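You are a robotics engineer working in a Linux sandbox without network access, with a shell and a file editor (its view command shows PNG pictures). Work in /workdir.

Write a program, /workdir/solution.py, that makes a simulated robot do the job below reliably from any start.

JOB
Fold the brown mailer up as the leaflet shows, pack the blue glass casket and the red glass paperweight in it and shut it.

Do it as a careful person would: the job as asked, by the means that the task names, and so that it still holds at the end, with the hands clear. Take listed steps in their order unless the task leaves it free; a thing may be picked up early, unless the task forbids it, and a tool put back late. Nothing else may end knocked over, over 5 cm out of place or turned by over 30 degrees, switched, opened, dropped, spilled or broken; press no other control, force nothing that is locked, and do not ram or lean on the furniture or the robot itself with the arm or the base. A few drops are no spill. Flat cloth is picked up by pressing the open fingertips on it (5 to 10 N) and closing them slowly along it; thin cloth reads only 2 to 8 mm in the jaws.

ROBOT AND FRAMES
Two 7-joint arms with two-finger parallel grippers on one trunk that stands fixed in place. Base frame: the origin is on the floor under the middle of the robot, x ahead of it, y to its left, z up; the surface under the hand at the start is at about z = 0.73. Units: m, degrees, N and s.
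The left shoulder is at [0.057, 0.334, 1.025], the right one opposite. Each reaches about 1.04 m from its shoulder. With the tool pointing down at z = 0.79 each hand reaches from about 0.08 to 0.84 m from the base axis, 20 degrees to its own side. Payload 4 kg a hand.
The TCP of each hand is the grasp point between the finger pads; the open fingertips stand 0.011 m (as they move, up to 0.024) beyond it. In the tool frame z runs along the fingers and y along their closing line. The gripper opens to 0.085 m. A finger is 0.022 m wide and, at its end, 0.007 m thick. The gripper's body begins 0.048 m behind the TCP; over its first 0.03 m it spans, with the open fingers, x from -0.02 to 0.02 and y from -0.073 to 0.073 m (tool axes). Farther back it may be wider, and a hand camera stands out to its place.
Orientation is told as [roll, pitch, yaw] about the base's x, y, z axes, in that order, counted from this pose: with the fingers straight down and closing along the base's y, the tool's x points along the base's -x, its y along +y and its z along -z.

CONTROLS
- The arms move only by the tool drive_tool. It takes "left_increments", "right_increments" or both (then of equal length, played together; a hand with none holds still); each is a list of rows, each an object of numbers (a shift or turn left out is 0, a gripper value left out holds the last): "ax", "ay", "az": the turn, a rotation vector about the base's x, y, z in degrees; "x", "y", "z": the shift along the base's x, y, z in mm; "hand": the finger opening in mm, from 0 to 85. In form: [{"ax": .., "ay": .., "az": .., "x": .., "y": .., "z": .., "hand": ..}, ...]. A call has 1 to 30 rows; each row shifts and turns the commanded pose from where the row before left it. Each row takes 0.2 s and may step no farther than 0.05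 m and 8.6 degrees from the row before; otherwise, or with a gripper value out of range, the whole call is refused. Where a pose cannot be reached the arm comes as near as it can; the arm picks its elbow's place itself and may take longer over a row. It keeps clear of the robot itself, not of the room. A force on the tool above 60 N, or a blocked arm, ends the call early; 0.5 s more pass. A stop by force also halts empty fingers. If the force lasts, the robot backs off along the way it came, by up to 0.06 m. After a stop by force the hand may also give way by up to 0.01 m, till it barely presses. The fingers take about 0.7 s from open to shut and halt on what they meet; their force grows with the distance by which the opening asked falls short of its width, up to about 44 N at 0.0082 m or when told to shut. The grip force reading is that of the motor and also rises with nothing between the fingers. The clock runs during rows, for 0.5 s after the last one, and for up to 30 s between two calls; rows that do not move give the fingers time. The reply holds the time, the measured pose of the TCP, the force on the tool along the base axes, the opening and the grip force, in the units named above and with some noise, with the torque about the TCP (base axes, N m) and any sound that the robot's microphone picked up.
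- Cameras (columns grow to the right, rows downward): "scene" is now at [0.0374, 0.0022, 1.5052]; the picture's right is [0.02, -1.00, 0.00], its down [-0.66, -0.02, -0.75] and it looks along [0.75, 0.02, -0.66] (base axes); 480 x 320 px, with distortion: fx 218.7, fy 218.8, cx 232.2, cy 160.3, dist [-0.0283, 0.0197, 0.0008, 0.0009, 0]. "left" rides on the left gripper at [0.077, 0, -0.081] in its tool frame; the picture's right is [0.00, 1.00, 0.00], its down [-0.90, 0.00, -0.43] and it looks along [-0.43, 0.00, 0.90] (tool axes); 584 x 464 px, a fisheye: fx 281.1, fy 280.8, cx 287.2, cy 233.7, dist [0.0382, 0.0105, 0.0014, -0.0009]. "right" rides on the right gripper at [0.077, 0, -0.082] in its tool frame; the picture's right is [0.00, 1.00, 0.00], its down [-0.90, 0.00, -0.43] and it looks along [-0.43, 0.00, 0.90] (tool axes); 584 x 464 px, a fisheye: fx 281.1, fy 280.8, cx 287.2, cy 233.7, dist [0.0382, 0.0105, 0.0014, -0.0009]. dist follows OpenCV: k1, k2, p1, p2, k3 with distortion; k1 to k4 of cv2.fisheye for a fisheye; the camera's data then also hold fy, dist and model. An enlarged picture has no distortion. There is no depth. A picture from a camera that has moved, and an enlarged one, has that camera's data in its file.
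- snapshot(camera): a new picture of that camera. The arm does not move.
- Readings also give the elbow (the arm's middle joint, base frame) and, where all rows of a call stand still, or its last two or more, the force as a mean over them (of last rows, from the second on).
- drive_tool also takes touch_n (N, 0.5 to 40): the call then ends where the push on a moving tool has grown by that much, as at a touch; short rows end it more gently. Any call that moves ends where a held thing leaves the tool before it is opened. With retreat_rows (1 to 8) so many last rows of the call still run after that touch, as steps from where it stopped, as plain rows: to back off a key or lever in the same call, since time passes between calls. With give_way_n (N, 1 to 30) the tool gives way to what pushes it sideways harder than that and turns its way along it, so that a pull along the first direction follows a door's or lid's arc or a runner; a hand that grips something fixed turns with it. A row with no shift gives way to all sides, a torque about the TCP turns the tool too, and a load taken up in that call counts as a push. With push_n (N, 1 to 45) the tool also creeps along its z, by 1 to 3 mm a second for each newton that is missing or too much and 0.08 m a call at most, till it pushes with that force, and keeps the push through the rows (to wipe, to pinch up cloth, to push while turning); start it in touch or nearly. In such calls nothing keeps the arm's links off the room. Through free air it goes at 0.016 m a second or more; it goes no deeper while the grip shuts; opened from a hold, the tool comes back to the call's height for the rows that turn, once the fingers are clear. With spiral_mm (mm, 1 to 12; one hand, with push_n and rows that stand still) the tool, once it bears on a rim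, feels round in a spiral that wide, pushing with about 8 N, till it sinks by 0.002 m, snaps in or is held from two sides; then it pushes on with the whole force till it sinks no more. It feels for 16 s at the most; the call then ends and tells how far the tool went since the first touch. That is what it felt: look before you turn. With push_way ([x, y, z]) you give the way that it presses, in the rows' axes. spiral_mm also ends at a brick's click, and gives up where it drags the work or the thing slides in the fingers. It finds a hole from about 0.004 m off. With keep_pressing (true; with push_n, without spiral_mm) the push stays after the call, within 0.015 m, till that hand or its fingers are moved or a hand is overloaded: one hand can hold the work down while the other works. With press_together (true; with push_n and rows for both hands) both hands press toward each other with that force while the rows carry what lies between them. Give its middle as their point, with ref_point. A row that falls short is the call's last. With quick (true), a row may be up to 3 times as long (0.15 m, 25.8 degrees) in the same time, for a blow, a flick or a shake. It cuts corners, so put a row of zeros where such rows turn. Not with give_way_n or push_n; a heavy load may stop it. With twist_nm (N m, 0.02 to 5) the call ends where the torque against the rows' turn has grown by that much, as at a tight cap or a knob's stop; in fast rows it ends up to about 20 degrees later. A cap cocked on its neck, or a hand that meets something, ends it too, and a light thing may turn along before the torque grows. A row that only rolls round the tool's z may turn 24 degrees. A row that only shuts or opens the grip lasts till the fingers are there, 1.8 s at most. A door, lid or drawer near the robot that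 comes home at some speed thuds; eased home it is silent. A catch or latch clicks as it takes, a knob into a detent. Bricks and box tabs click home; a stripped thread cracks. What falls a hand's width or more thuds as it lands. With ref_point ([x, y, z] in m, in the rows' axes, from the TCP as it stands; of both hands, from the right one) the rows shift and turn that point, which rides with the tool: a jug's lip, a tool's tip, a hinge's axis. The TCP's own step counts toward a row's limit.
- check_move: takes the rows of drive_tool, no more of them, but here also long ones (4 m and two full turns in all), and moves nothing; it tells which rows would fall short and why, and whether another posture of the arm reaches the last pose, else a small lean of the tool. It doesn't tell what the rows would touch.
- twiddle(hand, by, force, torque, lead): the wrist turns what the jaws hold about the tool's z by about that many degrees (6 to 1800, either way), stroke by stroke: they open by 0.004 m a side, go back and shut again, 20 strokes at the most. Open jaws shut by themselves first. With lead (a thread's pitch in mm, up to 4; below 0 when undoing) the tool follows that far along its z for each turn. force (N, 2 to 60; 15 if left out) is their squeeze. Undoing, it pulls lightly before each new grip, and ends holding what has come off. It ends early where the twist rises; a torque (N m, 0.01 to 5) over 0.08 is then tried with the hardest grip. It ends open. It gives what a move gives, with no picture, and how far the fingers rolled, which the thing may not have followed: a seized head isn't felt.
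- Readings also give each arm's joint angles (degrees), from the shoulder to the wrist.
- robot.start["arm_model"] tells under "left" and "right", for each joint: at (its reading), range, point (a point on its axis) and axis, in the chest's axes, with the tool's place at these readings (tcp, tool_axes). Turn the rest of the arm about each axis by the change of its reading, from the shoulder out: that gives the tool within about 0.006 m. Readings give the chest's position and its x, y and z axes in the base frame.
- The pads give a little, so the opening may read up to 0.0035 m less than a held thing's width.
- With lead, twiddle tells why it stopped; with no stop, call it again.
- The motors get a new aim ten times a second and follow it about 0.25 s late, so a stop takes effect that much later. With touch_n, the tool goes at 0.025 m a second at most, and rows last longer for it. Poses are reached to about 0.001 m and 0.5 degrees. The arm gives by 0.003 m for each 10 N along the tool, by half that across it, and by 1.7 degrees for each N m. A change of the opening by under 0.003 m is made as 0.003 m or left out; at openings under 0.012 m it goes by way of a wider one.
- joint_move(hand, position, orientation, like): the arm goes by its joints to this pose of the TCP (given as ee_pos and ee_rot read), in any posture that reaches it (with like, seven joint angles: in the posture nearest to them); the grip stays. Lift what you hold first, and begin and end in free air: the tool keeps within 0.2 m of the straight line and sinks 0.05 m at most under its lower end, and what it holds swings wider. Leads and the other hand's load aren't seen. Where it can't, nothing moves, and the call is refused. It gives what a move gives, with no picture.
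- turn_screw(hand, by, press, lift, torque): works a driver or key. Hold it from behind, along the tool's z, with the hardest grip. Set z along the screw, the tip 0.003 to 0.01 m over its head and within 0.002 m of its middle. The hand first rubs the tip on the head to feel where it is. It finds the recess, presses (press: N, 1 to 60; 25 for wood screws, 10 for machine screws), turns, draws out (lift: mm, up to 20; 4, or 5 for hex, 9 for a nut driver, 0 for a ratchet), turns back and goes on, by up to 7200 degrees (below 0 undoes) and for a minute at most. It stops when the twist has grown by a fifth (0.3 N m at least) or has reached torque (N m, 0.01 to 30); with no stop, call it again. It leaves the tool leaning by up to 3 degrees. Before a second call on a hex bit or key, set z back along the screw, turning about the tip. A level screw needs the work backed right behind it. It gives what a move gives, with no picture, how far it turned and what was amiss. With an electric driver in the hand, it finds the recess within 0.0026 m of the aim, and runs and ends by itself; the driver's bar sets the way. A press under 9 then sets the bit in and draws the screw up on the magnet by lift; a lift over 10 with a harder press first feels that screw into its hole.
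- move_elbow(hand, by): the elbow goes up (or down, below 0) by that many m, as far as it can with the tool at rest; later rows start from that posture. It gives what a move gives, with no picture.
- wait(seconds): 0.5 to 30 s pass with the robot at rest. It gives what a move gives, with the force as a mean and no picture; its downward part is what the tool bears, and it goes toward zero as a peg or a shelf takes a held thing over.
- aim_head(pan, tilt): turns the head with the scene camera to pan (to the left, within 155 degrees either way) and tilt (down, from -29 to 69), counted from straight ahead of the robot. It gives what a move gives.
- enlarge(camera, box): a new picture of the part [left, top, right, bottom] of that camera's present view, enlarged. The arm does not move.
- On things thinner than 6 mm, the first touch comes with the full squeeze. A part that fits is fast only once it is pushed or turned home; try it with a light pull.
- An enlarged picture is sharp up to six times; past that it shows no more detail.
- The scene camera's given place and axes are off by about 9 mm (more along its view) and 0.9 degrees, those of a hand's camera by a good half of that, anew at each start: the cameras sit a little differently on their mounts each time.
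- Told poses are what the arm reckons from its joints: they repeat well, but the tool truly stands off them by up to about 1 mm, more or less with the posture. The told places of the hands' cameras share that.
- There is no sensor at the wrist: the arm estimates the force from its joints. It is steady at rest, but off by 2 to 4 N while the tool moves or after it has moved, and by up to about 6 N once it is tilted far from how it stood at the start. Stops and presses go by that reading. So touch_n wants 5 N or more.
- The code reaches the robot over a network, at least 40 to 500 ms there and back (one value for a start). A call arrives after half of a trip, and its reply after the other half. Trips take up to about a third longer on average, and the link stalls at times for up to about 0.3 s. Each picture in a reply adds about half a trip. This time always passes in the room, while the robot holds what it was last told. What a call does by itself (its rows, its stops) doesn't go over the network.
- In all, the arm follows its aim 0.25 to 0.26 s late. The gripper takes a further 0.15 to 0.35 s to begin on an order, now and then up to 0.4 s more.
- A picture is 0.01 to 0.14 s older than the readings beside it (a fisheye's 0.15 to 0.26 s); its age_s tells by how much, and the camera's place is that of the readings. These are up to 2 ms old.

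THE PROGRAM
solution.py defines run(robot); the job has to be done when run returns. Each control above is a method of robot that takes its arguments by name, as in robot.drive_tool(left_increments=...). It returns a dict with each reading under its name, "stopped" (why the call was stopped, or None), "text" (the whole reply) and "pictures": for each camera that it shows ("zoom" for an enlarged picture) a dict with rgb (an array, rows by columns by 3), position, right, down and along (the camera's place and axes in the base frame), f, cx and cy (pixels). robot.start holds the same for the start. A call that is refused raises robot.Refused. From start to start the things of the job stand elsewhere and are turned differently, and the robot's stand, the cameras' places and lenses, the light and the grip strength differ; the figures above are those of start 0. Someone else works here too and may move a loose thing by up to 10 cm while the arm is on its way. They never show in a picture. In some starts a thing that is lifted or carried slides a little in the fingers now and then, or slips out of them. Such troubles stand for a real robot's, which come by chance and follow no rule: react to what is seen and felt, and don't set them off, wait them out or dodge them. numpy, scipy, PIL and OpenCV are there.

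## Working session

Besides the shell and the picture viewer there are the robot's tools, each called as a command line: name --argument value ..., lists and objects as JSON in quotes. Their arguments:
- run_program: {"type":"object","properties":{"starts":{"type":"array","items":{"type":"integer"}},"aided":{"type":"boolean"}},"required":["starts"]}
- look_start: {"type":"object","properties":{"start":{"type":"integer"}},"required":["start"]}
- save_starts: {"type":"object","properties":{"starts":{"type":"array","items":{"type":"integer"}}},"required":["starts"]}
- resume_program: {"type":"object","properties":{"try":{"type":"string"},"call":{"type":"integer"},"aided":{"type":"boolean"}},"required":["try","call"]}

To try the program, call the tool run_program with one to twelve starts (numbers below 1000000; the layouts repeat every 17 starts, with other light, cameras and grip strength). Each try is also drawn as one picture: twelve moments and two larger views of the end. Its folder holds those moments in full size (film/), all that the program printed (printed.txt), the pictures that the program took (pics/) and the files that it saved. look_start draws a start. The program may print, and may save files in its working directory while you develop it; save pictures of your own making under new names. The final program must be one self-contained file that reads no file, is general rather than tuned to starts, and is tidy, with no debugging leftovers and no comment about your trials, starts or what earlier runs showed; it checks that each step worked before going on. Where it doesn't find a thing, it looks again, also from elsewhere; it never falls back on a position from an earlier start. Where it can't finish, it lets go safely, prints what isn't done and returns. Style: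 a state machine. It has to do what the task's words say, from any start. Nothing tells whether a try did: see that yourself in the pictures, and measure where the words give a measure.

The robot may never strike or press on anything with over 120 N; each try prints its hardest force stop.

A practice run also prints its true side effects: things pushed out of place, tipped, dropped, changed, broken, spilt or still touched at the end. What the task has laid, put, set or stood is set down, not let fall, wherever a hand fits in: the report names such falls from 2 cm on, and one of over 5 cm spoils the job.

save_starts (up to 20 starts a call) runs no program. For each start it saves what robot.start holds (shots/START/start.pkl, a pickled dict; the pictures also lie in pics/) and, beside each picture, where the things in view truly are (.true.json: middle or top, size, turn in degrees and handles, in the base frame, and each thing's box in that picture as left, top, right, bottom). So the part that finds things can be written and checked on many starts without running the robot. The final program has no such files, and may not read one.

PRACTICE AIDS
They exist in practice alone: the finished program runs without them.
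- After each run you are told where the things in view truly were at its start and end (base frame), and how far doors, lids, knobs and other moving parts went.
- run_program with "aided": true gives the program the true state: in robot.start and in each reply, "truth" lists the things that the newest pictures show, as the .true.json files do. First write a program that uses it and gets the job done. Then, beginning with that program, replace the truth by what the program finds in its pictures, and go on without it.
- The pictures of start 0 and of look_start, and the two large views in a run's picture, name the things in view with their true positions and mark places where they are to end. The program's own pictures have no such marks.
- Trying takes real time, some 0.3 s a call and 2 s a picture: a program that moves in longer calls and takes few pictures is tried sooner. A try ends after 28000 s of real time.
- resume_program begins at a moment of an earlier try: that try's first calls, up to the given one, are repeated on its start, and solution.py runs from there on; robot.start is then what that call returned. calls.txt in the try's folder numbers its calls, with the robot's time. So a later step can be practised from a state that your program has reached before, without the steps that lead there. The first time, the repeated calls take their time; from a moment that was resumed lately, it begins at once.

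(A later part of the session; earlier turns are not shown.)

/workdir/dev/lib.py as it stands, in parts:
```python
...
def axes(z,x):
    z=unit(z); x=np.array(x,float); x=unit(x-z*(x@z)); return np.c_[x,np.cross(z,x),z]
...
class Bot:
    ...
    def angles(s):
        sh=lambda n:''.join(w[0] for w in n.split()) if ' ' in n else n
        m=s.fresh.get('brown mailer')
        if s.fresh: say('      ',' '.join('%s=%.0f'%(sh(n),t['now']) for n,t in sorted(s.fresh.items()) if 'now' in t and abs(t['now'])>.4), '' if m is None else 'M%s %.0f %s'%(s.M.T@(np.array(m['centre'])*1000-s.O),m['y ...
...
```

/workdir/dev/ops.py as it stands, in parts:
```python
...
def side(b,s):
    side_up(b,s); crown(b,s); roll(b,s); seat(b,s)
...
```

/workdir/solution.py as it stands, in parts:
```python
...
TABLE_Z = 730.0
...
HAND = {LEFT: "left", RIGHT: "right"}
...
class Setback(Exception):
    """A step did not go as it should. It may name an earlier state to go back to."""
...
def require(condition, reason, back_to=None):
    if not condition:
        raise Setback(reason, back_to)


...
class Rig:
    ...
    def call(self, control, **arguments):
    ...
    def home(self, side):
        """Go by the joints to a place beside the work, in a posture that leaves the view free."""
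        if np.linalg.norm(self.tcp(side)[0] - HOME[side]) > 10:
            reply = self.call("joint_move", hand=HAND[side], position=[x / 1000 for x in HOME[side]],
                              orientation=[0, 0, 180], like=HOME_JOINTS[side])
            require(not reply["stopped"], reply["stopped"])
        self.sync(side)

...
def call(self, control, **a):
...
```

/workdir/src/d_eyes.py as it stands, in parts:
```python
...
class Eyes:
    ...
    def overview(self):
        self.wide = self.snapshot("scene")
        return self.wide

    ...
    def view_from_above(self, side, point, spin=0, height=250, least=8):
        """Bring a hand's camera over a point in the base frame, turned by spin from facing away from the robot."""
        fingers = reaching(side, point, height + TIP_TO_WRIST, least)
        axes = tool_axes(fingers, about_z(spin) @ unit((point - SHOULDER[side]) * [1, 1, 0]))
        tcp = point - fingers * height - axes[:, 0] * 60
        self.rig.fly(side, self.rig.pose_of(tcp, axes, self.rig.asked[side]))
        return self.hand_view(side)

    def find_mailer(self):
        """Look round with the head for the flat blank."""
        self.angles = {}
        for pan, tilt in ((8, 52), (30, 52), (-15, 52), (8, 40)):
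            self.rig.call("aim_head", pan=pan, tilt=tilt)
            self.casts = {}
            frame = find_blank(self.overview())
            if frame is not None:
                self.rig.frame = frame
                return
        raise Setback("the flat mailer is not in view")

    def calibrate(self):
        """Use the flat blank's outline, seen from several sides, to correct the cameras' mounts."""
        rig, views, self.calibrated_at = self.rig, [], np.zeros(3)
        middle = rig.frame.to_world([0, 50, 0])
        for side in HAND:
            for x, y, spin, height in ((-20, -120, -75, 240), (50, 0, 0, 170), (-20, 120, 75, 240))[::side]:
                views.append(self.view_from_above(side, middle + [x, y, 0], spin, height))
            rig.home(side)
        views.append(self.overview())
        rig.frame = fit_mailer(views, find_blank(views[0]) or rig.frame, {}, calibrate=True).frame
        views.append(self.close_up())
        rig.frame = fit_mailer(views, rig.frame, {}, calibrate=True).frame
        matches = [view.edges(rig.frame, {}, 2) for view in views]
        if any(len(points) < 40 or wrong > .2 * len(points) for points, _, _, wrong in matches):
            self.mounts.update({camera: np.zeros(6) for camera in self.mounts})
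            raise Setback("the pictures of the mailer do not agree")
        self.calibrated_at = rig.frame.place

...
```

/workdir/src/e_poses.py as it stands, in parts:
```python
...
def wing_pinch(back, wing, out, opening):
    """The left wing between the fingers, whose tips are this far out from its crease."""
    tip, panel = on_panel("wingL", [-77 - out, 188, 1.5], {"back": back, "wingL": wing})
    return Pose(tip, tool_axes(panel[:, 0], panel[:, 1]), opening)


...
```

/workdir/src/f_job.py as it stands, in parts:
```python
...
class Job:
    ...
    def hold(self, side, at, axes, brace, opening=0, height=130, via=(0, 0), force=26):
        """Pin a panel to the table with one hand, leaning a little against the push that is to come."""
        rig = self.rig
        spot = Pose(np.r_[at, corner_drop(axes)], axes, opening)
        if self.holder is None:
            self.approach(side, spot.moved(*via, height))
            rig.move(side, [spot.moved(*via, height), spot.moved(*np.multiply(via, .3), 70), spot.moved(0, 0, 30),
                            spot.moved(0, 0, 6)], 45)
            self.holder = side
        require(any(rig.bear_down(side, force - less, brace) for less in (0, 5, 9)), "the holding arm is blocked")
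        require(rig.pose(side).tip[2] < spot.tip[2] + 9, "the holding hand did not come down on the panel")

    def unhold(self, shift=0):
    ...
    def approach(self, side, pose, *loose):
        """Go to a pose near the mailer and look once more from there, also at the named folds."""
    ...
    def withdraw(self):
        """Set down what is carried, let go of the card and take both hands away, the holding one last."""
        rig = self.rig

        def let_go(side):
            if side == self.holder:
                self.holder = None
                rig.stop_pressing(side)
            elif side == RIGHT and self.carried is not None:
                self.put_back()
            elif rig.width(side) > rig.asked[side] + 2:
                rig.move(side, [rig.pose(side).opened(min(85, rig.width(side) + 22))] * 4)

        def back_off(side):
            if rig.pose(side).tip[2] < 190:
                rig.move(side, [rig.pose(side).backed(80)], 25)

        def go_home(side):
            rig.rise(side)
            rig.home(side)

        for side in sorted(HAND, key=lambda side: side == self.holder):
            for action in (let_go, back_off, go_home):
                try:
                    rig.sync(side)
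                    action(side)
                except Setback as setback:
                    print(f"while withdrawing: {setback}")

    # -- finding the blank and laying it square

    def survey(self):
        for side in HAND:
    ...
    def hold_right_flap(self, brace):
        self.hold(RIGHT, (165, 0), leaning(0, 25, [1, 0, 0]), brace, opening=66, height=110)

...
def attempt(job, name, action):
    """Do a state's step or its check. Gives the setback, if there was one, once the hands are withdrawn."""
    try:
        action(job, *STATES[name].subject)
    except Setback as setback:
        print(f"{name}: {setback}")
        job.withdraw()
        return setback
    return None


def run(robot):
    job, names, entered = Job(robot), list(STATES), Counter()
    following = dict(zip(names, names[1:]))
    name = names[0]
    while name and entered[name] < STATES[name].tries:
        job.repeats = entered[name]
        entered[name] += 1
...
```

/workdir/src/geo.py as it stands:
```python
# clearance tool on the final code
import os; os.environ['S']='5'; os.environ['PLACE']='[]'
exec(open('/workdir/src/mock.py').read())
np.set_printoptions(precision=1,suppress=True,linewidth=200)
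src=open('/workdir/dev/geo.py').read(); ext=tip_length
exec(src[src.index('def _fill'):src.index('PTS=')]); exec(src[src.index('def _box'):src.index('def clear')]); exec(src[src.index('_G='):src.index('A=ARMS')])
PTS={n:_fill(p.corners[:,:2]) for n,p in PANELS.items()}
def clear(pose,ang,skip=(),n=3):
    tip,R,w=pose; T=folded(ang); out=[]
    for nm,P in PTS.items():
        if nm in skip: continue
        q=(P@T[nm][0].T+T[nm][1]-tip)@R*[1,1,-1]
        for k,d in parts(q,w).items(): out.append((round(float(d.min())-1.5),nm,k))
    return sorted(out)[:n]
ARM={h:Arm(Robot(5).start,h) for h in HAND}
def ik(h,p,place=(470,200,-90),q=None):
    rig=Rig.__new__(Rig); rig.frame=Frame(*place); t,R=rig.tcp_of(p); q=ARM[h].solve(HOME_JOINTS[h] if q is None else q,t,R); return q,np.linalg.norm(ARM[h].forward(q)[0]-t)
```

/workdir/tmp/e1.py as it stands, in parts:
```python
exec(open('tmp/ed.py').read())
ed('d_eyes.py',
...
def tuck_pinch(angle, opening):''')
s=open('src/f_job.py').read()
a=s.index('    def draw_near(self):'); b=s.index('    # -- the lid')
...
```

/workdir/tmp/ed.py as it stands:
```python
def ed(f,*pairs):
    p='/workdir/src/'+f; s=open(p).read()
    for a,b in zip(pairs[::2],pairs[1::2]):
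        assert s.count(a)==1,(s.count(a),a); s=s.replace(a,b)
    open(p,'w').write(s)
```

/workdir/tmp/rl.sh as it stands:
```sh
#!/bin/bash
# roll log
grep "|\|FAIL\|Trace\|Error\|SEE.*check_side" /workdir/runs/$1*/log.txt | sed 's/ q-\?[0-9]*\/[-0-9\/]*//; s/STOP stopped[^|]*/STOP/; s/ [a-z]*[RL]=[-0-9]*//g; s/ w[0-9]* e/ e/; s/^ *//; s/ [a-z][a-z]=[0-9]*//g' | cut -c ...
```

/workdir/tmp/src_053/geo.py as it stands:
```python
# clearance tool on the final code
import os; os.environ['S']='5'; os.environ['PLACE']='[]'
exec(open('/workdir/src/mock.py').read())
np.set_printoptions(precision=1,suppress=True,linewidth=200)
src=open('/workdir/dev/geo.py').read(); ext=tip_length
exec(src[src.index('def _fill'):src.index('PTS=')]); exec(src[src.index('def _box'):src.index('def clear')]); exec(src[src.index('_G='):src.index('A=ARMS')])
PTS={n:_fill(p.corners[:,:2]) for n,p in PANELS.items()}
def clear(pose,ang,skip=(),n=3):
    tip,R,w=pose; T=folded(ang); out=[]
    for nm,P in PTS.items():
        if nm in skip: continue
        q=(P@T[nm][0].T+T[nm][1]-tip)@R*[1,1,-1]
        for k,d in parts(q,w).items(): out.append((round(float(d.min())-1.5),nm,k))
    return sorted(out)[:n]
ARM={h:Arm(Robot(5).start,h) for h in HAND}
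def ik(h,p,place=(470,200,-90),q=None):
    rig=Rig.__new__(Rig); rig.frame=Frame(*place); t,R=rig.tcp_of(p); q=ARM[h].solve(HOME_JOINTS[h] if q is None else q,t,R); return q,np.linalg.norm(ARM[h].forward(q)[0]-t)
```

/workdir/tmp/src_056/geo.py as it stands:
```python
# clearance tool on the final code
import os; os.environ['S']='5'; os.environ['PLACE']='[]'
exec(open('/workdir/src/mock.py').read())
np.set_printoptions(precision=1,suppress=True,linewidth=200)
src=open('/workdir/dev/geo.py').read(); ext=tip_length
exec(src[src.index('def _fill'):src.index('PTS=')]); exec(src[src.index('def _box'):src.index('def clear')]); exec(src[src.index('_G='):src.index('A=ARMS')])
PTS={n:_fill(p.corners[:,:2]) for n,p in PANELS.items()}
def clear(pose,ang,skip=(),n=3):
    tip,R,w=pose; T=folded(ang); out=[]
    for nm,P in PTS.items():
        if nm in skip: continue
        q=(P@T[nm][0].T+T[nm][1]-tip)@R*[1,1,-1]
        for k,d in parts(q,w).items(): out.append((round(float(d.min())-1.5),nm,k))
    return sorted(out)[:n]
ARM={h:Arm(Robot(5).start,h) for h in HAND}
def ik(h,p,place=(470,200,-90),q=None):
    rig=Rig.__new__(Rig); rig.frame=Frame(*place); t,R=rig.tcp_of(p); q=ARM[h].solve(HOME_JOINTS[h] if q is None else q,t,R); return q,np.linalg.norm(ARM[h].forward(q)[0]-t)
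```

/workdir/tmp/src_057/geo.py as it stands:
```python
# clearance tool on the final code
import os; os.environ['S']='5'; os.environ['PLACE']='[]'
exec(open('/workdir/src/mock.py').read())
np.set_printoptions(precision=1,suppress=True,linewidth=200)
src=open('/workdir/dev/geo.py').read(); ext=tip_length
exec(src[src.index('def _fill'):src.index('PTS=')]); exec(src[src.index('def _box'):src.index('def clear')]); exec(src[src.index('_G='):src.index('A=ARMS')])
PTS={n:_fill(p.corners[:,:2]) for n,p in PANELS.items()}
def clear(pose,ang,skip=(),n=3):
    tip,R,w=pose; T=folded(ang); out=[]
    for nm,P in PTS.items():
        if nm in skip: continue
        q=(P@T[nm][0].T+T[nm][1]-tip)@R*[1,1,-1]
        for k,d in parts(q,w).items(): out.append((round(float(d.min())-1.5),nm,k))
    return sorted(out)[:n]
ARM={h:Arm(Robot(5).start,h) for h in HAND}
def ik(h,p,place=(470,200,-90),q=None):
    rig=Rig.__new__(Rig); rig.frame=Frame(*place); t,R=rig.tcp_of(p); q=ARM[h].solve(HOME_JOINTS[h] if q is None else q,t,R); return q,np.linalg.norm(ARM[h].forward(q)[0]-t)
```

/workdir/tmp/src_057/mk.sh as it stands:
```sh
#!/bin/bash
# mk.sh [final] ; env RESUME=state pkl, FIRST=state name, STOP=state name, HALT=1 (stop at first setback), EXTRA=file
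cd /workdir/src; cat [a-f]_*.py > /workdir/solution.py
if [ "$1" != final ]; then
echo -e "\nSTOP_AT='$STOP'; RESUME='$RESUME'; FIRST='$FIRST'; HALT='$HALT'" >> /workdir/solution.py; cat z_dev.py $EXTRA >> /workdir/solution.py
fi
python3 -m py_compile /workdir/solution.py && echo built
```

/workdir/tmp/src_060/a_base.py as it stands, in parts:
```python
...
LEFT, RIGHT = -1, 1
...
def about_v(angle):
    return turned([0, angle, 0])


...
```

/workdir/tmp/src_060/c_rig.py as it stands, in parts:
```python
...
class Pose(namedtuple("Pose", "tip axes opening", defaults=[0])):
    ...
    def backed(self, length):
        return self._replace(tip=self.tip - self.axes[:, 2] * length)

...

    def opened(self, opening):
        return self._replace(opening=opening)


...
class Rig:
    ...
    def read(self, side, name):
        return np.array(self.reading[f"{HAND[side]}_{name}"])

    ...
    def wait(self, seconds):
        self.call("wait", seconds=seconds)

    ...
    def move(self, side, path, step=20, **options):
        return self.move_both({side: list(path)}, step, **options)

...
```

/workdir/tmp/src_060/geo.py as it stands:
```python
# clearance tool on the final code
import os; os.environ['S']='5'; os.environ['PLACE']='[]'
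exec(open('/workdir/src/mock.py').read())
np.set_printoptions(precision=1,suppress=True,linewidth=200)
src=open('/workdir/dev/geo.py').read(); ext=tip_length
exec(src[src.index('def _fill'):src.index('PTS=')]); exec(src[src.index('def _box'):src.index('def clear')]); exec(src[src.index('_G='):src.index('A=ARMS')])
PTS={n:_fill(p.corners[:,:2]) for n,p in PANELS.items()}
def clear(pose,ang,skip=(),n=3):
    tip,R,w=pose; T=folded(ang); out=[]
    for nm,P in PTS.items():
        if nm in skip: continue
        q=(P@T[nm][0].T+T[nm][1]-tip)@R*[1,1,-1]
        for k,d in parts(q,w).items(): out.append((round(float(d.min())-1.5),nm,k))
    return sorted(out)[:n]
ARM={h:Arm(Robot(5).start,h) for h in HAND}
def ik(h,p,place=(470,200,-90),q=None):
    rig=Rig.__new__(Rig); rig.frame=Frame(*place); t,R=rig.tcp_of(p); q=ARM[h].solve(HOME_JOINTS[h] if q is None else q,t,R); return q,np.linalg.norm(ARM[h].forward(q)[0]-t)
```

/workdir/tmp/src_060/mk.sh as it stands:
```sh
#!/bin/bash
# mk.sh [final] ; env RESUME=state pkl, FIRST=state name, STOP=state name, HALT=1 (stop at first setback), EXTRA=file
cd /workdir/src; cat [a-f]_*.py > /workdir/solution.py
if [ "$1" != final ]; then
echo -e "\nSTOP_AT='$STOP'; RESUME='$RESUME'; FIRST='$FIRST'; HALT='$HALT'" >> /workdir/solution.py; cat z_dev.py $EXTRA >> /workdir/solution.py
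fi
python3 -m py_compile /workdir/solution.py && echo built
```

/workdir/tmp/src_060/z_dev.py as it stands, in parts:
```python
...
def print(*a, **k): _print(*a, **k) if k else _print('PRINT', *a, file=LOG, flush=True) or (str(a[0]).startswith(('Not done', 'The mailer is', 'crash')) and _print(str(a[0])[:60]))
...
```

View /workdir/runs/061_start34/film.png

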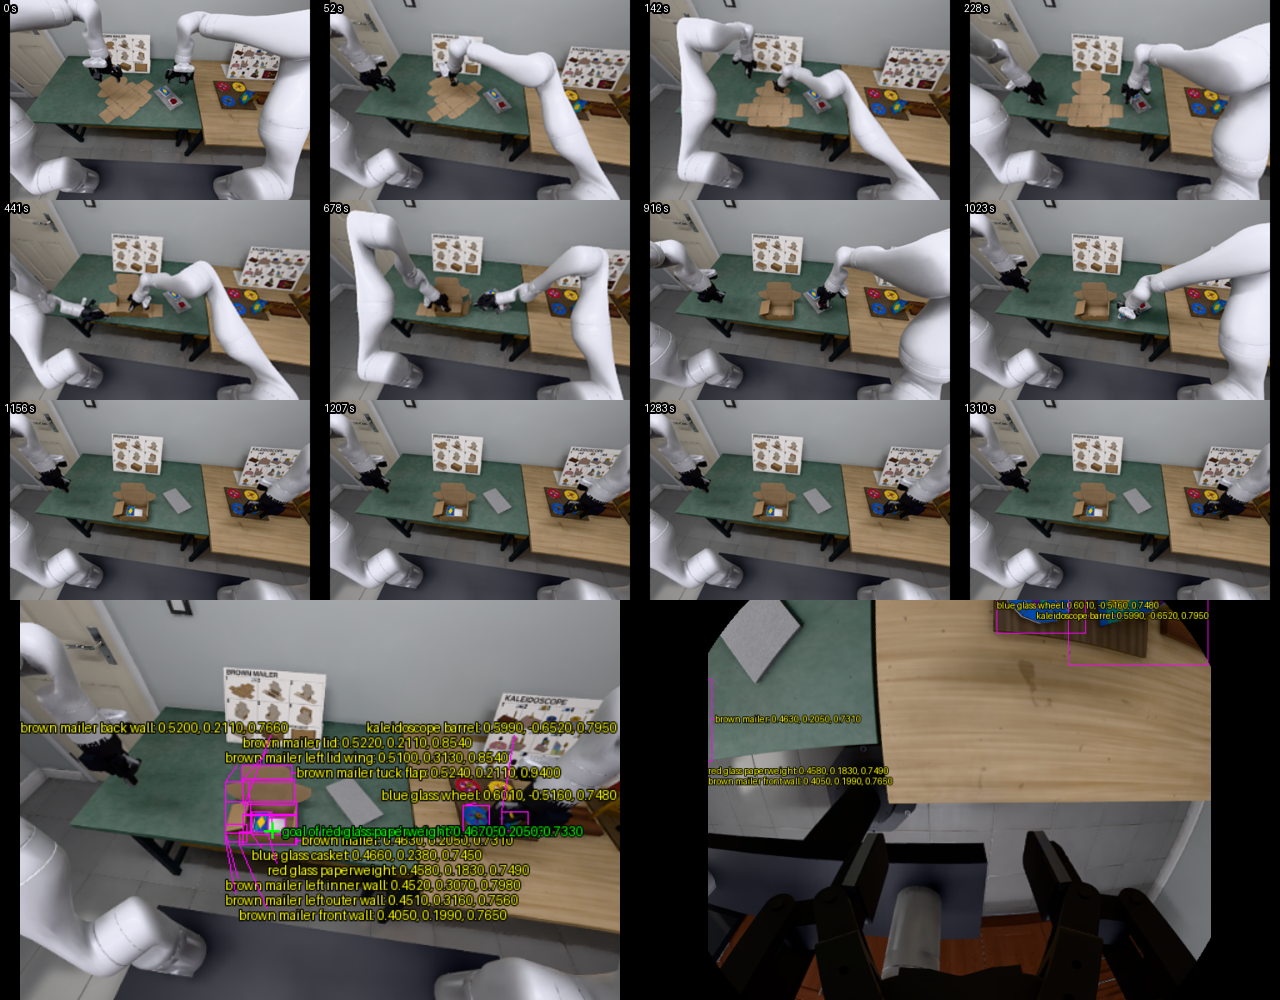

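```bash
cd /workdir; for d in runs/060_*; do echo "$d: $(grep -E '^\s+(drop_tabs|seat_tabs|roll_in)' $d/log.txt | awk '{split($1,a,":"); k=a[1]; if(k!=p && k!="roll_in"){printf " %s", substr(k,1,4)}; p=k; if ($0 ~ /heard/){n=gsub(/click/,"click"); printf "(%d)", n}}')"; done; tmp/rl.sh 060_start34 | tail -22
```

```text
runs/060_start34:  drop(2) seat drop(2) seat
runs/060_start35:  drop(2) seat drop(2) seat
runs/060_start36:  drop(2) seat drop(2) seat
runs/060_start37:  drop(2) seat drop(2) seat
runs/060_start38:  drop(2) seat drop(2) seat
runs/060_start39:  drop(2) seat drop(2) seat
runs/060_start40:  drop(2) seat drop(2) seat
runs/060_start41:  drop(2) seat drop(2) seat
runs/060_start46:  drop(2) seat drop(2) seat
runs/060_start47:  drop(2) seat drop drop(2) seat
runs/060_start49:  drop(2) seat drop(2) seat
runs/060_start50:  drop(2) seat drop(2) seat
seat_tabs:1515 731 r[83 4 83] F[1 -1 -2] e1 | 89.7 79.9 99.4 tab u80.9 z2.2 g22 w0.0
seat_tabs:1517 734 r[81 5 74] F[0 -3 1] e17 | 89.9 92.9 86.5 tab u80.9 z0.7 g22 w0.0 STOP
seat_tabs:1518 735 r[82 3 102] F[0 -1 -3] e1 | 89.6 92.9 86.5 tab u80.9 z0.7 g22 w0.0
roll_in:1487 736 r[173 13 191] F[-1 -2 -1] e1 | 89.6 92.8 86.5 tab u80.8 z0.7 g22 w0.0
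SEE 38 check_side_home:1525 at [488.4 248.9 -83.8] moved [-0.7 -0.2 -0. ] err [-0.6 -1.1 -0.8] n=639 q=0.77/90
SEE 41 check_side_up:1440 at [488.7 253.7 -83. ] moved [-0.6  1.5  0.4] err [-2.3  2.7 -0. ] n=339 q=0.77/48/1
roll_in:1470 832 l[-184 2 113] F[-1 3 3] e0 | 88.4 56.4 27.3 tab u16.9 z82.8 g0 w63.6
roll_in:1471 838 l[-66 1 62] F[-3 1 2] e1 | 86.4 61.1 31.0 tab u18.4 z74.8 g0 w64.0
roll_in:1475 840 l[-71 2 40] F[-4 0 2] e1 | 90.1 90.3 43.5 tab u32.1 z22.0 g2 w39.2
roll_in:1475 842 l[-78 2 35] F[-2 2 4] e1 | 89.1 98.1 57.5 tab u53.4 z6.7 g2 w25.5
roll_in:1475 844 l[-83 2 40] F[-1 0 -7] e3 | 89.1 84.2 82.8 tab u66.3 z3.8 g7 w17.0
drop_tabs:1498 846 l[-86 3 44] F[-2 0 -2] e2 | 89.7 69.5 107.0 tab u77.9 z3.5 g10 w11.1
drop_tabs:1498 848 l[-86 2 47] F[-3 0 -8] e3 | 90.2 72.0 108.1 tab u82.0 z3.0 g7 w9.6
drop_tabs:1502 849 l[-86 5 37] F[-5 -1 11] e6 | 90.3 82.4 97.9 tab u82.0 z1.9 g7 w9.6 heard: click, click
drop_tabs:1506 851 l[-86 2 35] F[-2 1 3] e1 | 89.6 82.5 96.9 tab u80.9 z1.9 g0 w14.1
roll_in:1484 854 l[-85 -24 99] F[-1 2 1] e1 | 89.6 82.5 96.9 tab u80.9 z1.9 g0 w25.9
seat_tabs:1513 855 l[-83 4 102] F[-3 -1 -1] e0 | 89.6 82.5 96.9 tab u80.9 z1.9 g21 w0.0
seat_tabs:1515 856 l[-83 4 84] F[-3 1 1] e0 | 89.6 82.5 96.9 tab u80.9 z1.9 g21 w0.0
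seat_tabs:1517 858 l[-80 5 73] F[-2 -2 6] e15 | 89.6 94.8 85.5 tab u82.0 z0.5 g21 w0.0 STOP
seat_tabs:1518 860 l[-83 5 101] F[0 1 1] e2 | 89.6 94.8 85.5 tab u82.0 z0.5 g21 w0.0
roll_in:1487 861 l[-173 14 190] F[-2 1 2] e1 | 89.6 94.8 85.5 tab u82.0 z0.5 g21 w0.0
SEE 45 check_side_home:1525 at [489.1 250.  -83.9] moved [-0.8 -1.1 -0.1] err [-0.9 -1.   0.1] n=522 q=0.67/90
```

```bash
cd /workdir; cat tmp/q.py | head -30; python3 tmp/q.py 060 | head -60; grep -h "SHORT" runs/060_*/log.txt | awk '{print $1}' | sort | uniq -c | sort -rn | head -20
```

```text
import re,sys,glob,collections
rows=collections.OrderedDict()
runs=[d for a in sys.argv[1:] for d in sorted(glob.glob('runs/%s*'%a))]
for d in runs:
    st=None; first=True
    for l in open(d+'/log.txt'):
        m=re.match(r'STATE (.*) call \d+ try (\d+)',l)
        if m: st=m[1]; first=m[2]=='1'; continue
        for s,q in re.findall(r' ([lr])\[[^\]]*\] F\[[^\]]*\] w\d+ e\d+ q([-\d/]+)',l):
            q=[int(x) for x in q.split('/')]
            rows.setdefault((st,s),collections.OrderedDict()).setdefault(d[-2:],[]).append(q)
for (st,s),v in rows.items():
    o=[]
    for k,q in v.items():
        q7=max((x[3] for x in q),key=abs); q6=min(x[2] for x in q)
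        o.append('%4d%s'%(q7,'-' if q6<0 else ' '))
    q5=max(abs(x[1]) for q in v.values() for x in q); q3=max(abs(x[0]) for q in v.values() for x in q)
    print('%-22s %s q3<%3d q5<%3d'%(st[:22],s,q3,q5),''.join(o))
find the mailer        l q3< 54 q5< 31  -87  -86  -90  -85  -89  -91  -88  -91  -91  -86  -90  -91 
find the mailer        r q3< 43 q5< 40  -81  -81  -81  -82  -86  -85  -80  -85  -86  -81  -82  -81 
lay the blank square   l q3< 42 q5< 36  -54   25  -60  -34   25   24   24   24   25  -34   24  -65 
lay the blank square   r q3< 22 q5< 19  -42   55  -36  -47   39   38   48   48   33  -46   48   61 
measure the blank      l q3< 55 q5< 29  -90  -89  -91  -89  -91  -92  -89  -90  -90 
measure the blank      r q3< 41 q5< 37  -84  -82  -84  -84  -84  -85  -82  -86  -85 
lift a wing            r q3< 15 q5< 20 -103 -102  -95 -107 -107 -100 -107 -107 -106 -101 -105 -102 
lift a wing            l q3< 38 q5< 16 -100  -98 -105  -98 -100 -106  -99 -101 -103  -99 -101 -104 
raise the back wall    r q3< 42 q5< 53 -101  -98  -92 -103 -104  -95  -99 -105  -99  -99  -97  -96 
raise the back wall    l q3< 67 q5< 68  159  169  159  160  164  138  127  156  136  165  155  160 
raise the front wall   l q3< 29 q5< 49  -56  -61  -64  -51  -51  -65  -64  -55  -62  -61  -57  -57 
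raise the front wall   r q3< 43 q5< 27  137  142  142  126  124  132  124  129  130  128  126  131 
set the back wall      r q3<  8 q5< 43  -93  -91  -84  -95  -95  -87  -93  -92  -91  -90  -90  -89 
set the back wall      l q3< 34 q5< 45  144  137  144  147  149  146  143  145  143  139  143  148 
flatten the wing       r q3<  8 q5< 43  -83  -82  -74  -84  -84  -75  -81  -79  -78  -80  -77  -77 
flatten the wing       l q3< 49 q5< 81  175  166  175  172  175  175  169  173  174  168  174  175 
set the front wall     r q3< 13 q5< 44 -104 -102  -95 -107 -108 -101 -107 -108 -107 -102 -105 -101 
set the front wall     l q3< 40 q5< 20   39  -31  -42  -46   49  -50   42   43   41  -36   40  -37 
fold the left ears     r q3< 14 q5< 40 -127 -127 -119 -129 -129 -123 -129 -128 -127 -125 -126 -123 
fold the left ears     l q3< 65 q5< 79   87   71   92   81   94   98   87   90   96   72   90   95 
fold the right ears    l q3< 32 q5< 67  -71  -76  -74  -71  -67  -71  -74  -69  -66  -78  -68  -72 
fold the right ears    r q3< 80 q5<137  103 -105   95  108 -111 -146- 106  109  109 -107  113  107 
square the walls       l q3< 34 q5< 69  -71  -76  -82  -70  -66  -71  -73  -67  -65  -77  -69  -71 
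square the walls       r q3< 72 q5<164 -105--103-  93 -107--109--106--107--111--111--102--108--105-
lift the right side    l q3< 24 q5< 71  -69  -76  -80  -69  -64  -68  -72  -74  -70  -77  -75  -69 
lift the right side    r q3< 15 q5< 18 -125 -122 -117 -126 -129 -128 -129 -132 -132 -124 -129 -126 
crease the right side  l q3< 14 q5< 70  -50  -63  -61  -51  -42  -43  -56  -57  -48  -63  -58  -46 
crease the right side  r q3< 62 q5<104 -122 -123 -116 -125 -125 -119 -123 -125 -123 -121 -123 -120 
roll the right side in l q3< 34 q5< 70  -64  -71  -74  -64  -58  -63  -68  -68  -65  -72  -70  -63 
roll the right side in r q3< 49 q5<129  -39- -41  109- -43- -44--103- -42- -46- -62- -39- -43- -60-
lift the left side     r q3<  8 q5< 33 -130 -130 -122 -132 -134 -128 -131 -132 -132 -129 -130 -130 
lift the left side     l q3< 36 q5< 38  -74  -79  -97  -74  -77  -90  -80  -75  -87  -83  -77  -84 
crease the left side   r q3<  7 q5< 33 -123 -122 -114 -126 -127 -121 -123 -123 -125 -121 -124 -120 
crease the left side   l q3< 38 q5< 54  -80  -85  -89  -80  -83  -93  -86  -81  -90  -89  -84  -89 
roll the left side in  r q3<  8 q5< 33 -125 -124 -116 -128 -128 -123 -125 -125 -126 -122 -125 -123 
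roll the left side in  l q3< 78 q5<165  130- 144- 152- 171- 170- 163- 157- 129- 169- 138- 165- 168-
draw the box near      r q3< 53 q5< 59  107  122  110  101  100  108  108  109  101  117  102  114 
draw the box near      l q3< 42 q5< 21  -50  -45  -57  -48  -47  -59  -54  -58  -57  -44  -59  -57 
pack the casket        r q3< 53 q5< 47  155  141  137  149  155  136  136  119  142  153  160  141 
pack the casket        l q3< 42 q5< 20  -50  -38  -47  -48  -48  -50  -55  -58  -48  -36  -49  -49 
pack the paperweight   r q3< 40 q5< 44  156  133  117  123  122  118  119  122  118  154  162  117 
pack the paperweight   l q3< 43 q5< 20  -52  -38  -47  -48  -48  -58  -43  -33  -48  -35  -49  -48 
fold the tuck          r q3< 16 q5<166   94   88  108   89   92  102   99   81  100   91   98  106 
fold the tuck          l q3< 53 q5< 70  125- 135  125  126- 130- 128  131  136- 127  128  123  123 
fold the right wing    l q3< 48 q5<108  127- 141  127  127  127  130  130  151- 129- 126  127  126 
fold the right wing    r q3< 57 q5<132   89  -86   97  -87  -97   94   90  -98   90  -91   87   97 
fold the left wing     r q3< 49 q5< 54   99  107   98  102  111   98  111   99  107  114  104  113 
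fold the left wing     l q3< 47 q5< 96   94   82  100   95   93   98   97   80  102   80  101   98 
shut the lid           r q3< 48 q5< 53  103  115  104  109  100  -97   99  109  107  111  111  101 
shut the lid           l q3< 29 q5< 18 -133 -121 -136 -139 -136 -135 -129 -116 -151 -125 -136 -136 
      1 fold_ears:1385
```

```bash
cd /workdir; cat > tmp/t1.py <<'E'
exec(open('/workdir/src/geo.py').read())
for place in ((450,200,-87),(480,200,-87),(455,250,-84),(510,200,-90),(490,255,-84),(450,195,-90)):
  for dip in (0,-15,-25,15):
    o=[]
    q=np.array([-60,69,-16,114,-66,74,150.])
    for wing,out in ((32,100),(30,35),(-10,35),(-22,35),(0,90)):
        p=wing_pinch(87,wing,out,34); p=p._replace(axes=p.axes@about_v(dip)); q,e=ik(LEFT,p,place,q); o.append('%4.0f/%4.0f/%4.0f/%3.0f e%.0f'%(q[3],q[4],q[5],q[6],e))
    print(place,dip,'fz %.2f'%p.axes[2,2],*o,sep=' | ')
p=wing_pinch(87,-10,35,34); p=p._replace(axes=p.axes@about_v(-20)); print(clear(p,dict(back=87,front=46,wingL=-10),skip=('wingL',)))
E
python3 tmp/t1.py
```

```text
(450, 200, -87) | 0 | fz 0.00 |  117/ -62/  73/175 e0 |  117/ -69/  68/177 e0 |   68/ -42/ 101/140 e0 |   51/ -38/ 114/133 e0 |   74/ -43/  98/143 e0
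(450, 200, -87) | -15 | fz -0.26 |  121/ -64/  65/168 e0 |  122/ -72/  60/169 e0 |   74/ -39/  93/140 e0 |   58/ -34/ 106/136 e0 |   79/ -41/  90/142 e0
(450, 200, -87) | -25 | fz -0.42 |  123/ -64/  60/161 e0 |  123/ -71/  55/162 e0 |   78/ -36/  87/138 e0 |   63/ -31/  99/136 e0 |   83/ -39/  85/140 e0
(450, 200, -87) | 15 | fz 0.26 |  110/ -59/  81/178 e0 |  110/ -65/  77/180 e0 |   63/ -45/ 108/140 e0 |   44/ -26/ 115/119 e0 |   68/ -28/  95/129 e0
(480, 200, -87) | 0 | fz 0.00 |  114/ -65/  72/172 e0 |  114/ -71/  68/174 e0 |   61/ -44/ 103/136 e0 |   40/ -31/ 115/123 e0 |   67/ -35/  94/133 e0
(480, 200, -87) | -15 | fz -0.26 |  118/ -66/  64/165 e0 |  118/ -73/  60/166 e0 |   67/ -40/  95/136 e0 |   49/ -35/ 109/131 e0 |   73/ -42/  92/138 e0
(480, 200, -87) | -25 | fz -0.42 |  120/ -65/  59/158 e0 |  119/ -72/  54/158 e0 |   71/ -37/  90/135 e0 |   54/ -32/ 103/133 e0 |   77/ -40/  86/137 e0
(480, 200, -87) | 15 | fz 0.26 |  107/ -62/  81/176 e0 |  107/ -67/  77/177 e0 |   55/ -48/ 111/135 e0 |   32/ -21/ 115/112 e22 |   61/ -22/  94/122 e0
(455, 250, -84) | 0 | fz 0.00 |  112/ -60/  77/171 e0 |  114/ -66/  72/173 e0 |   64/ -42/ 105/139 e0 |   45/ -28/ 115/126 e0 |   68/ -32/  96/133 e0
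(455, 250, -84) | -15 | fz -0.26 |  117/ -61/  69/165 e0 |  118/ -68/  64/166 e0 |   70/ -38/  97/139 e0 |   53/ -33/ 110/135 e0 |   74/ -40/  94/141 e0
(455, 250, -84) | -25 | fz -0.42 |  119/ -60/  63/159 e0 |  120/ -67/  58/158 e0 |   74/ -36/  91/138 e0 |   59/ -30/ 103/137 e0 |   78/ -38/  89/140 e0
(455, 250, -84) | 15 | fz 0.26 |  106/ -58/  85/174 e0 |  107/ -63/  80/176 e0 |   58/ -45/ 112/137 e0 |   38/ -18/ 115/113 e20 |   62/ -19/  97/121 e0
(510, 200, -90) | 0 | fz 0.00 |  106/ -65/  74/165 e0 |  106/ -70/  70/166 e0 |   47/ -45/ 110/129 e0 |    4/ -42/ 115/106 e100 |   55/ -38/ 101/128 e0
(510, 200, -90) | -15 | fz -0.26 |  110/ -65/  66/158 e0 |  110/ -70/  61/158 e0 |   54/ -40/ 102/130 e0 |   28/ -23/ 115/118 e9 |   61/ -27/  91/124 e0
(510, 200, -90) | -25 | fz -0.42 |  111/ -63/  61/151 e0 |  111/ -68/  56/150 e0 |   58/ -37/  96/130 e0 |   37/ -33/ 112/127 e0 |   65/ -39/  91/131 e0
(510, 200, -90) | 15 | fz 0.26 |   99/ -63/  83/169 e0 |   99/ -67/  79/170 e0 |   40/ -46/ 115/124 e0 |    4/ -51/ 115/ 91 e139 |   48/ -39/ 107/126 e0
(490, 255, -84) | 0 | fz 0.00 |  108/ -62/  77/168 e0 |  109/ -68/  72/169 e0 |   54/ -44/ 109/134 e0 |   29/ -19/ 115/115 e28 |   60/ -21/  94/121 e0
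(490, 255, -84) | -15 | fz -0.26 |  113/ -63/  68/161 e0 |  113/ -69/  64/161 e0 |   61/ -40/ 101/135 e0 |   41/ -35/ 115/129 e0 |   67/ -40/  96/136 e0
(490, 255, -84) | -25 | fz -0.42 |  114/ -62/  63/155 e0 |  114/ -67/  58/154 e0 |   65/ -37/  95/134 e0 |   48/ -32/ 108/132 e0 |   70/ -39/  91/135 e0
(490, 255, -84) | 15 | fz 0.26 |  102/ -61/  85/171 e0 |  102/ -66/  81/173 e0 |   48/ -47/ 115/130 e0 |    4/ -44/ 115/104 e124 |   54/ -37/ 106/128 e0
(450, 195, -90) | 0 | fz 0.00 |  114/ -61/  74/172 e0 |  115/ -67/  69/173 e0 |   65/ -42/ 104/138 e0 |   46/ -33/ 115/128 e0 |   70/ -37/  97/137 e0
(450, 195, -90) | -15 | fz -0.26 |  118/ -62/  66/165 e0 |  119/ -69/  61/166 e0 |   71/ -38/  95/138 e0 |   54/ -33/ 108/134 e0 |   75/ -40/  92/140 e0
(450, 195, -90) | -25 | fz -0.42 |  120/ -62/  61/159 e0 |  120/ -69/  56/159 e0 |   75/ -36/  90/137 e0 |   59/ -30/ 102/135 e0 |   79/ -38/  87/139 e0
(450, 195, -90) | 15 | fz 0.26 |  107/ -58/  82/175 e0 |  108/ -64/  77/177 e0 |   59/ -45/ 111/137 e0 |   39/ -20/ 115/114 e13 |   64/ -21/  96/123 e0
[(34, 'lid', 'fing'), (52, 'tuck', 'fing'), (57, 'back earL', 'fing')]
```

```bash
cd /workdir; cat > tmp/e2.py <<'E'
exec(open('tmp/ed.py').read())
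ed('c_rig.py',
'''    def opened(self, opening):''','''    def dipped(self, angle):
        """Turned about the closing line, with the wrist going toward the camera's side."""
        return self._replace(axes=self.axes @ about_v(-angle))

    def opened(self, opening):''')
ed('f_job.py',
'''        rig = self.rig
        self.hold_right_flap((0, -2))
        self.approach(LEFT, wing_pinch(87, 32, 100, 44), "back", "wingL")
        back, wing = self.eyes.angles["back"], self.eyes.angles["wingL"]
        rig.move(LEFT, [wing_pinch(back, wing, out, 44) for out in (60, 35)] + [wing_pinch(back, wing, 35, 0)] * 5, 15)
        rig.move(LEFT, [wing_pinch(back, angle, 35, 0) for angle in np.linspace(wing, -10 - 4 * self.repeats, 5)], 8)
        rig.wait(4)
        flat = wing_pinch(back, 0, 35, 34)
        rig.move(LEFT, [flat.opened(0)] + [flat] * 4 + [flat.backed(55)])
''','''        """Bend the wing that served as a handle flat again."""
        rig = self.rig

        def pinch(wing, out=35, opening=0):
            return wing_pinch(self.eyes.angles["back"], wing, out, opening).dipped(22)

        self.hold_right_flap((0, -2))
        self.approach(LEFT, pinch(32, 100, 44), "back", "wingL")
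        wing = self.eyes.angles["wingL"]
        rig.move(LEFT, [pinch(wing, out, 44) for out in (60, 35)] + [pinch(wing)] * 5, 15)
        rig.move(LEFT, [pinch(angle) for angle in np.linspace(wing, -10 - 4 * self.repeats, 5)], 8)
        rig.wait(4)
        rig.move(LEFT, [pinch(0)] + [pinch(0, 35, 34)] * 4 + [pinch(0, 90, 34)])
''',
'''    except Setback as setback:
        print(f"{name}: {setback}")
        job.withdraw()
        return setback
    return None
''','''        return None
    except Setback as error:
        setback = error
    except (ValueError, IndexError) as error:
        setback = Setback(f"a measurement makes no sense ({error})")
    print(f"{name}: {setback}")
    job.withdraw()
    return setback
''')
E
python3 tmp/e2.py; S=4 PLACE="[(450,200,-87),(510,200,-90),(490,255,-84)]" python3 src/mock.py; src/mk.sh final; awk 'length>120' solution.py | wc -l; python3 -m pyflakes solution.py 2>&1 | head; cat > tmp/unused.py <<'E'
import ast,re
s=open('/workdir/solution.py').read(); T=ast.parse(s)
names=[n.id for n in ast.walk(T) if isinstance(n,ast.Name) and isinstance(n.ctx,ast.Load)]+[n.attr for n in ast.walk(T) if isinstance(n,ast.Attribute) and isinstance(n.ctx,ast.Load)]
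for n in ast.walk(T):
    if isinstance(n,(ast.FunctionDef,ast.ClassDef)) and n.name not in names and not n.name.startswith('__'): print('def',n.name)
    if isinstance(n,ast.Name) and isinstance(n.ctx,ast.Store) and n.id not in names and n.id!='_': print('var',n.id,n.lineno)
    if isinstance(n,ast.Attribute) and isinstance(n.ctx,ast.Store) and n.attr not in names: print('attr',n.attr,n.lineno)
    if isinstance(n,ast.FunctionDef):
        used={m.id for m in ast.walk(n) if isinstance(m,ast.Name) and isinstance(m.ctx,ast.Load)}
        for a in n.args.args:
            if a.arg not in used and a.arg!='self': print('param',n.name,a.arg)
        for m in ast.walk(n):
            if isinstance(m,ast.Name) and isinstance(m.ctx,ast.Store) and m.id not in used and m.id!='_': print('local',n.name,m.id)
E
python3 tmp/unused.py; wc solution.py
```

```text
(450, 200, -87)
start 4
  UNREACH left [463. 330. 860.] [-71.  80. -33. 111. -52.  61. 172.] raise_back:1301
The mailer is folded, packed and shut.
  ok 405 calls 140 pics 923 s
(510, 200, -90)
start 4
The mailer is folded, packed and shut.
  ok 403 calls 140 pics 924 s
(490, 255, -84)
start 4
  UNREACH left [416. 375. 937.] [-27.   7. -21. 125.   4.  34. 171.] grab_wall:1167 approach:1132
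  UNREACH left [432. 369. 899.] [-42.  19. -38. 121.  12.  34. 173.] release_wall:1174 step_aside:1126
The mailer is folded, packed and shut.
  ok 404 calls 140 pics 923 s
built
0
python3.13: No module named pyflakes
def run
 1789 10312 86511 solution.py
```

```bash
cd /workdir; cat > tmp/e3.py <<'E'
exec(open('tmp/ed.py').read())
s=open('src/d_eyes.py').read()
a=s.index('    def find_mailer(self):'); b=s.index('    def calibrate(self):')
s=s[:a]+'''    def look_round(self):
        """Pictures of the table from the head, turned several ways, and then from either hand."""
        for pan, tilt in ((8, 52), (30, 52), (-15, 52), (8, 44)):
            self.rig.call("aim_head", pan=pan, tilt=tilt)
            self.casts = {}
            yield self.overview()
        for side in HAND:
            view = self.view_from_above(side, np.array([520, -side * 150, TABLE_Z]), height=330)
            self.rig.home(side)
            yield view

    def find_mailer(self):
        frame = next(filter(None, map(find_blank, self.look_round())), None)
        require(frame, "the flat mailer is not in view")
        self.rig.frame, self.angles = frame, {}

'''+s[b:]
open('src/d_eyes.py','w').write(s)
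E
python3 tmp/e3.py; S=4,16 python3 src/mock.py 2>&1 | tail -20; src/mk.sh final; grep -n "#" solution.py | grep -v "# ---\|# -- "; python3 tmp/unused.py; awk 'length>120' solution.py | wc -l; rm -rf tmp/src_062; cp -r src tmp/src_062; md5sum solution.py
```

```text
start 4
  UNREACH left [456. 421. 944.] [ -24.    8.  -14.  124. -171.  -25.  179.] roll_in:1504
  UNREACH left [380. 367. 937.] [-14.   1.  -8. 130.   1.  34. 171.] grab_wall:1171 approach:1136
  UNREACH left [396. 361. 899.] [-42.  14. -37. 127.   6.  31. 176.] release_wall:1178 step_aside:1130
The mailer is folded, packed and shut.
  ok 420 calls 151 pics 962 s
start 16
lay the blank square: the blank does not yet lie square
lay the blank square: the blank does not yet lie square
The mailer is folded, packed and shut.
  ok 438 calls 159 pics 996 s
built
210:        beyond = ~self.top & (camera != "scene")  # the head looks under the table, where much is as brown as card
661:# berth: where along the box the thing is to lie; limit: how far to the right it may reach there
925:        if left < 25:  # aim beyond the goal by the play of the fingertips in the notches
1483:        bent = 34 if self.repeats else 0  # a side that has sprung open stays bent farther
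def run
0
aee2ec7e19871ffe682536c6bc1c03bc  solution.py
```

```bash
cd /workdir; sed -n 1500,1506p solution.py; awk '/STATE roll the left/,/STATE draw/' runs/060_start37/log.txt | cut -c1-75 | grep " l\["
```

```text
        free = pinch.moved(0, 0, -12).opened(26)
        rig.move(side, [free] * 4 + [free.backed(70)])
        self.eyes.angles.update(side_folds(side, 90, 92, 88), front=88, back=88)
        self.seat_tabs(side)
        rig.move(side, [rig.pose(side).moved(side * 90, 10, 90)], 40)
        rig.home(side)
        self.unhold()
  roll_in:1470 862 l[-185 1 114] F[0 0 1] w64 e2 q-25/-42/33/66 | 88.4 56.9
  roll_in:1470 863 ELBOW l[-184 2 113] F[2 1 1] w64 e1 q-16/-49/37/72 
  roll_in:1471 869 l[-66 2 62] F[1 1 0] w64 e1 q-39/-89/7/104 beL=89 feL=89
  roll_in:1475 872 l[-70 2 40] F[0 -1 1] w40 e0 q-11/-124/13/129 iL=47 oL=8
  roll_in:1475 874 l[-77 2 34] F[3 0 1] w26 e0 q5/-138/13/137 iL=58 tL=98 |
  roll_in:1475 877 l[-82 0 39] F[3 0 -8] w17 e3 q12/-142/10/138 iL=84 tL=84
  drop_tabs:1498 878 l[-86 1 45] F[2 -4 -4] w10 e1 q13/-142/8/138 iL=110 oL
  drop_tabs:1498 880 l[-85 2 46] F[2 -4 -15] w10 e4 q13/-142/8/137 | 90.0 6
  drop_tabs:1502 882 l[-85 4 41] F[-1 -8 15] w10 e9 q16/-143/12/138 iL=99 t
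  drop_tabs:1506 884 l[-85 1 34] F[-1 0 0] w14 e1 q16/-142/11/137 | 89.6 81
  roll_in:1484 886 l[-85 -24 99] F[0 0 -1] w26 e1 q-2/-137/-4/133 | 89.6 81
  seat_tabs:1513 888 l[-83 4 102] F[0 0 -1] w0 e0 q7/-142/-9/133 | 89.6 81.
  seat_tabs:1515 888 l[-83 4 83] F[-1 1 1] w0 e1 q13/-139/-5/129 | 89.6 81.
  seat_tabs:1517 891 l[-83 4 74] F[2 1 1] w0 e16 q20/-137/0/127 iL=86 tL=94
  seat_tabs:1518 892 l[-83 3 101] F[0 1 0] w0 e1 q4/-138/-10/130 | 89.6 93.
  roll_in:1487 893 l[-174 13 191] F[1 1 -1] w0 e1 q-25/-163/-27/171 | 89.6 
  roll_in:1488 903 JM l[-282 -54 245] F[-1 -1 -2] w0 e137 q-21/6/67/25 
  check_side_home:1525 911 l[-21 -70 216] F[1 0 0] w0 e1 q-32/8/48/-23 
  check_side_home:1525 912 ELBOW l[-21 -70 216] F[1 1 -1] w0 e1 q-32/8/48/-
  check_side_home:1525 917 l[-299 -71 215] F[1 0 -3] w0 e1 q-18/-2/49/33 
```

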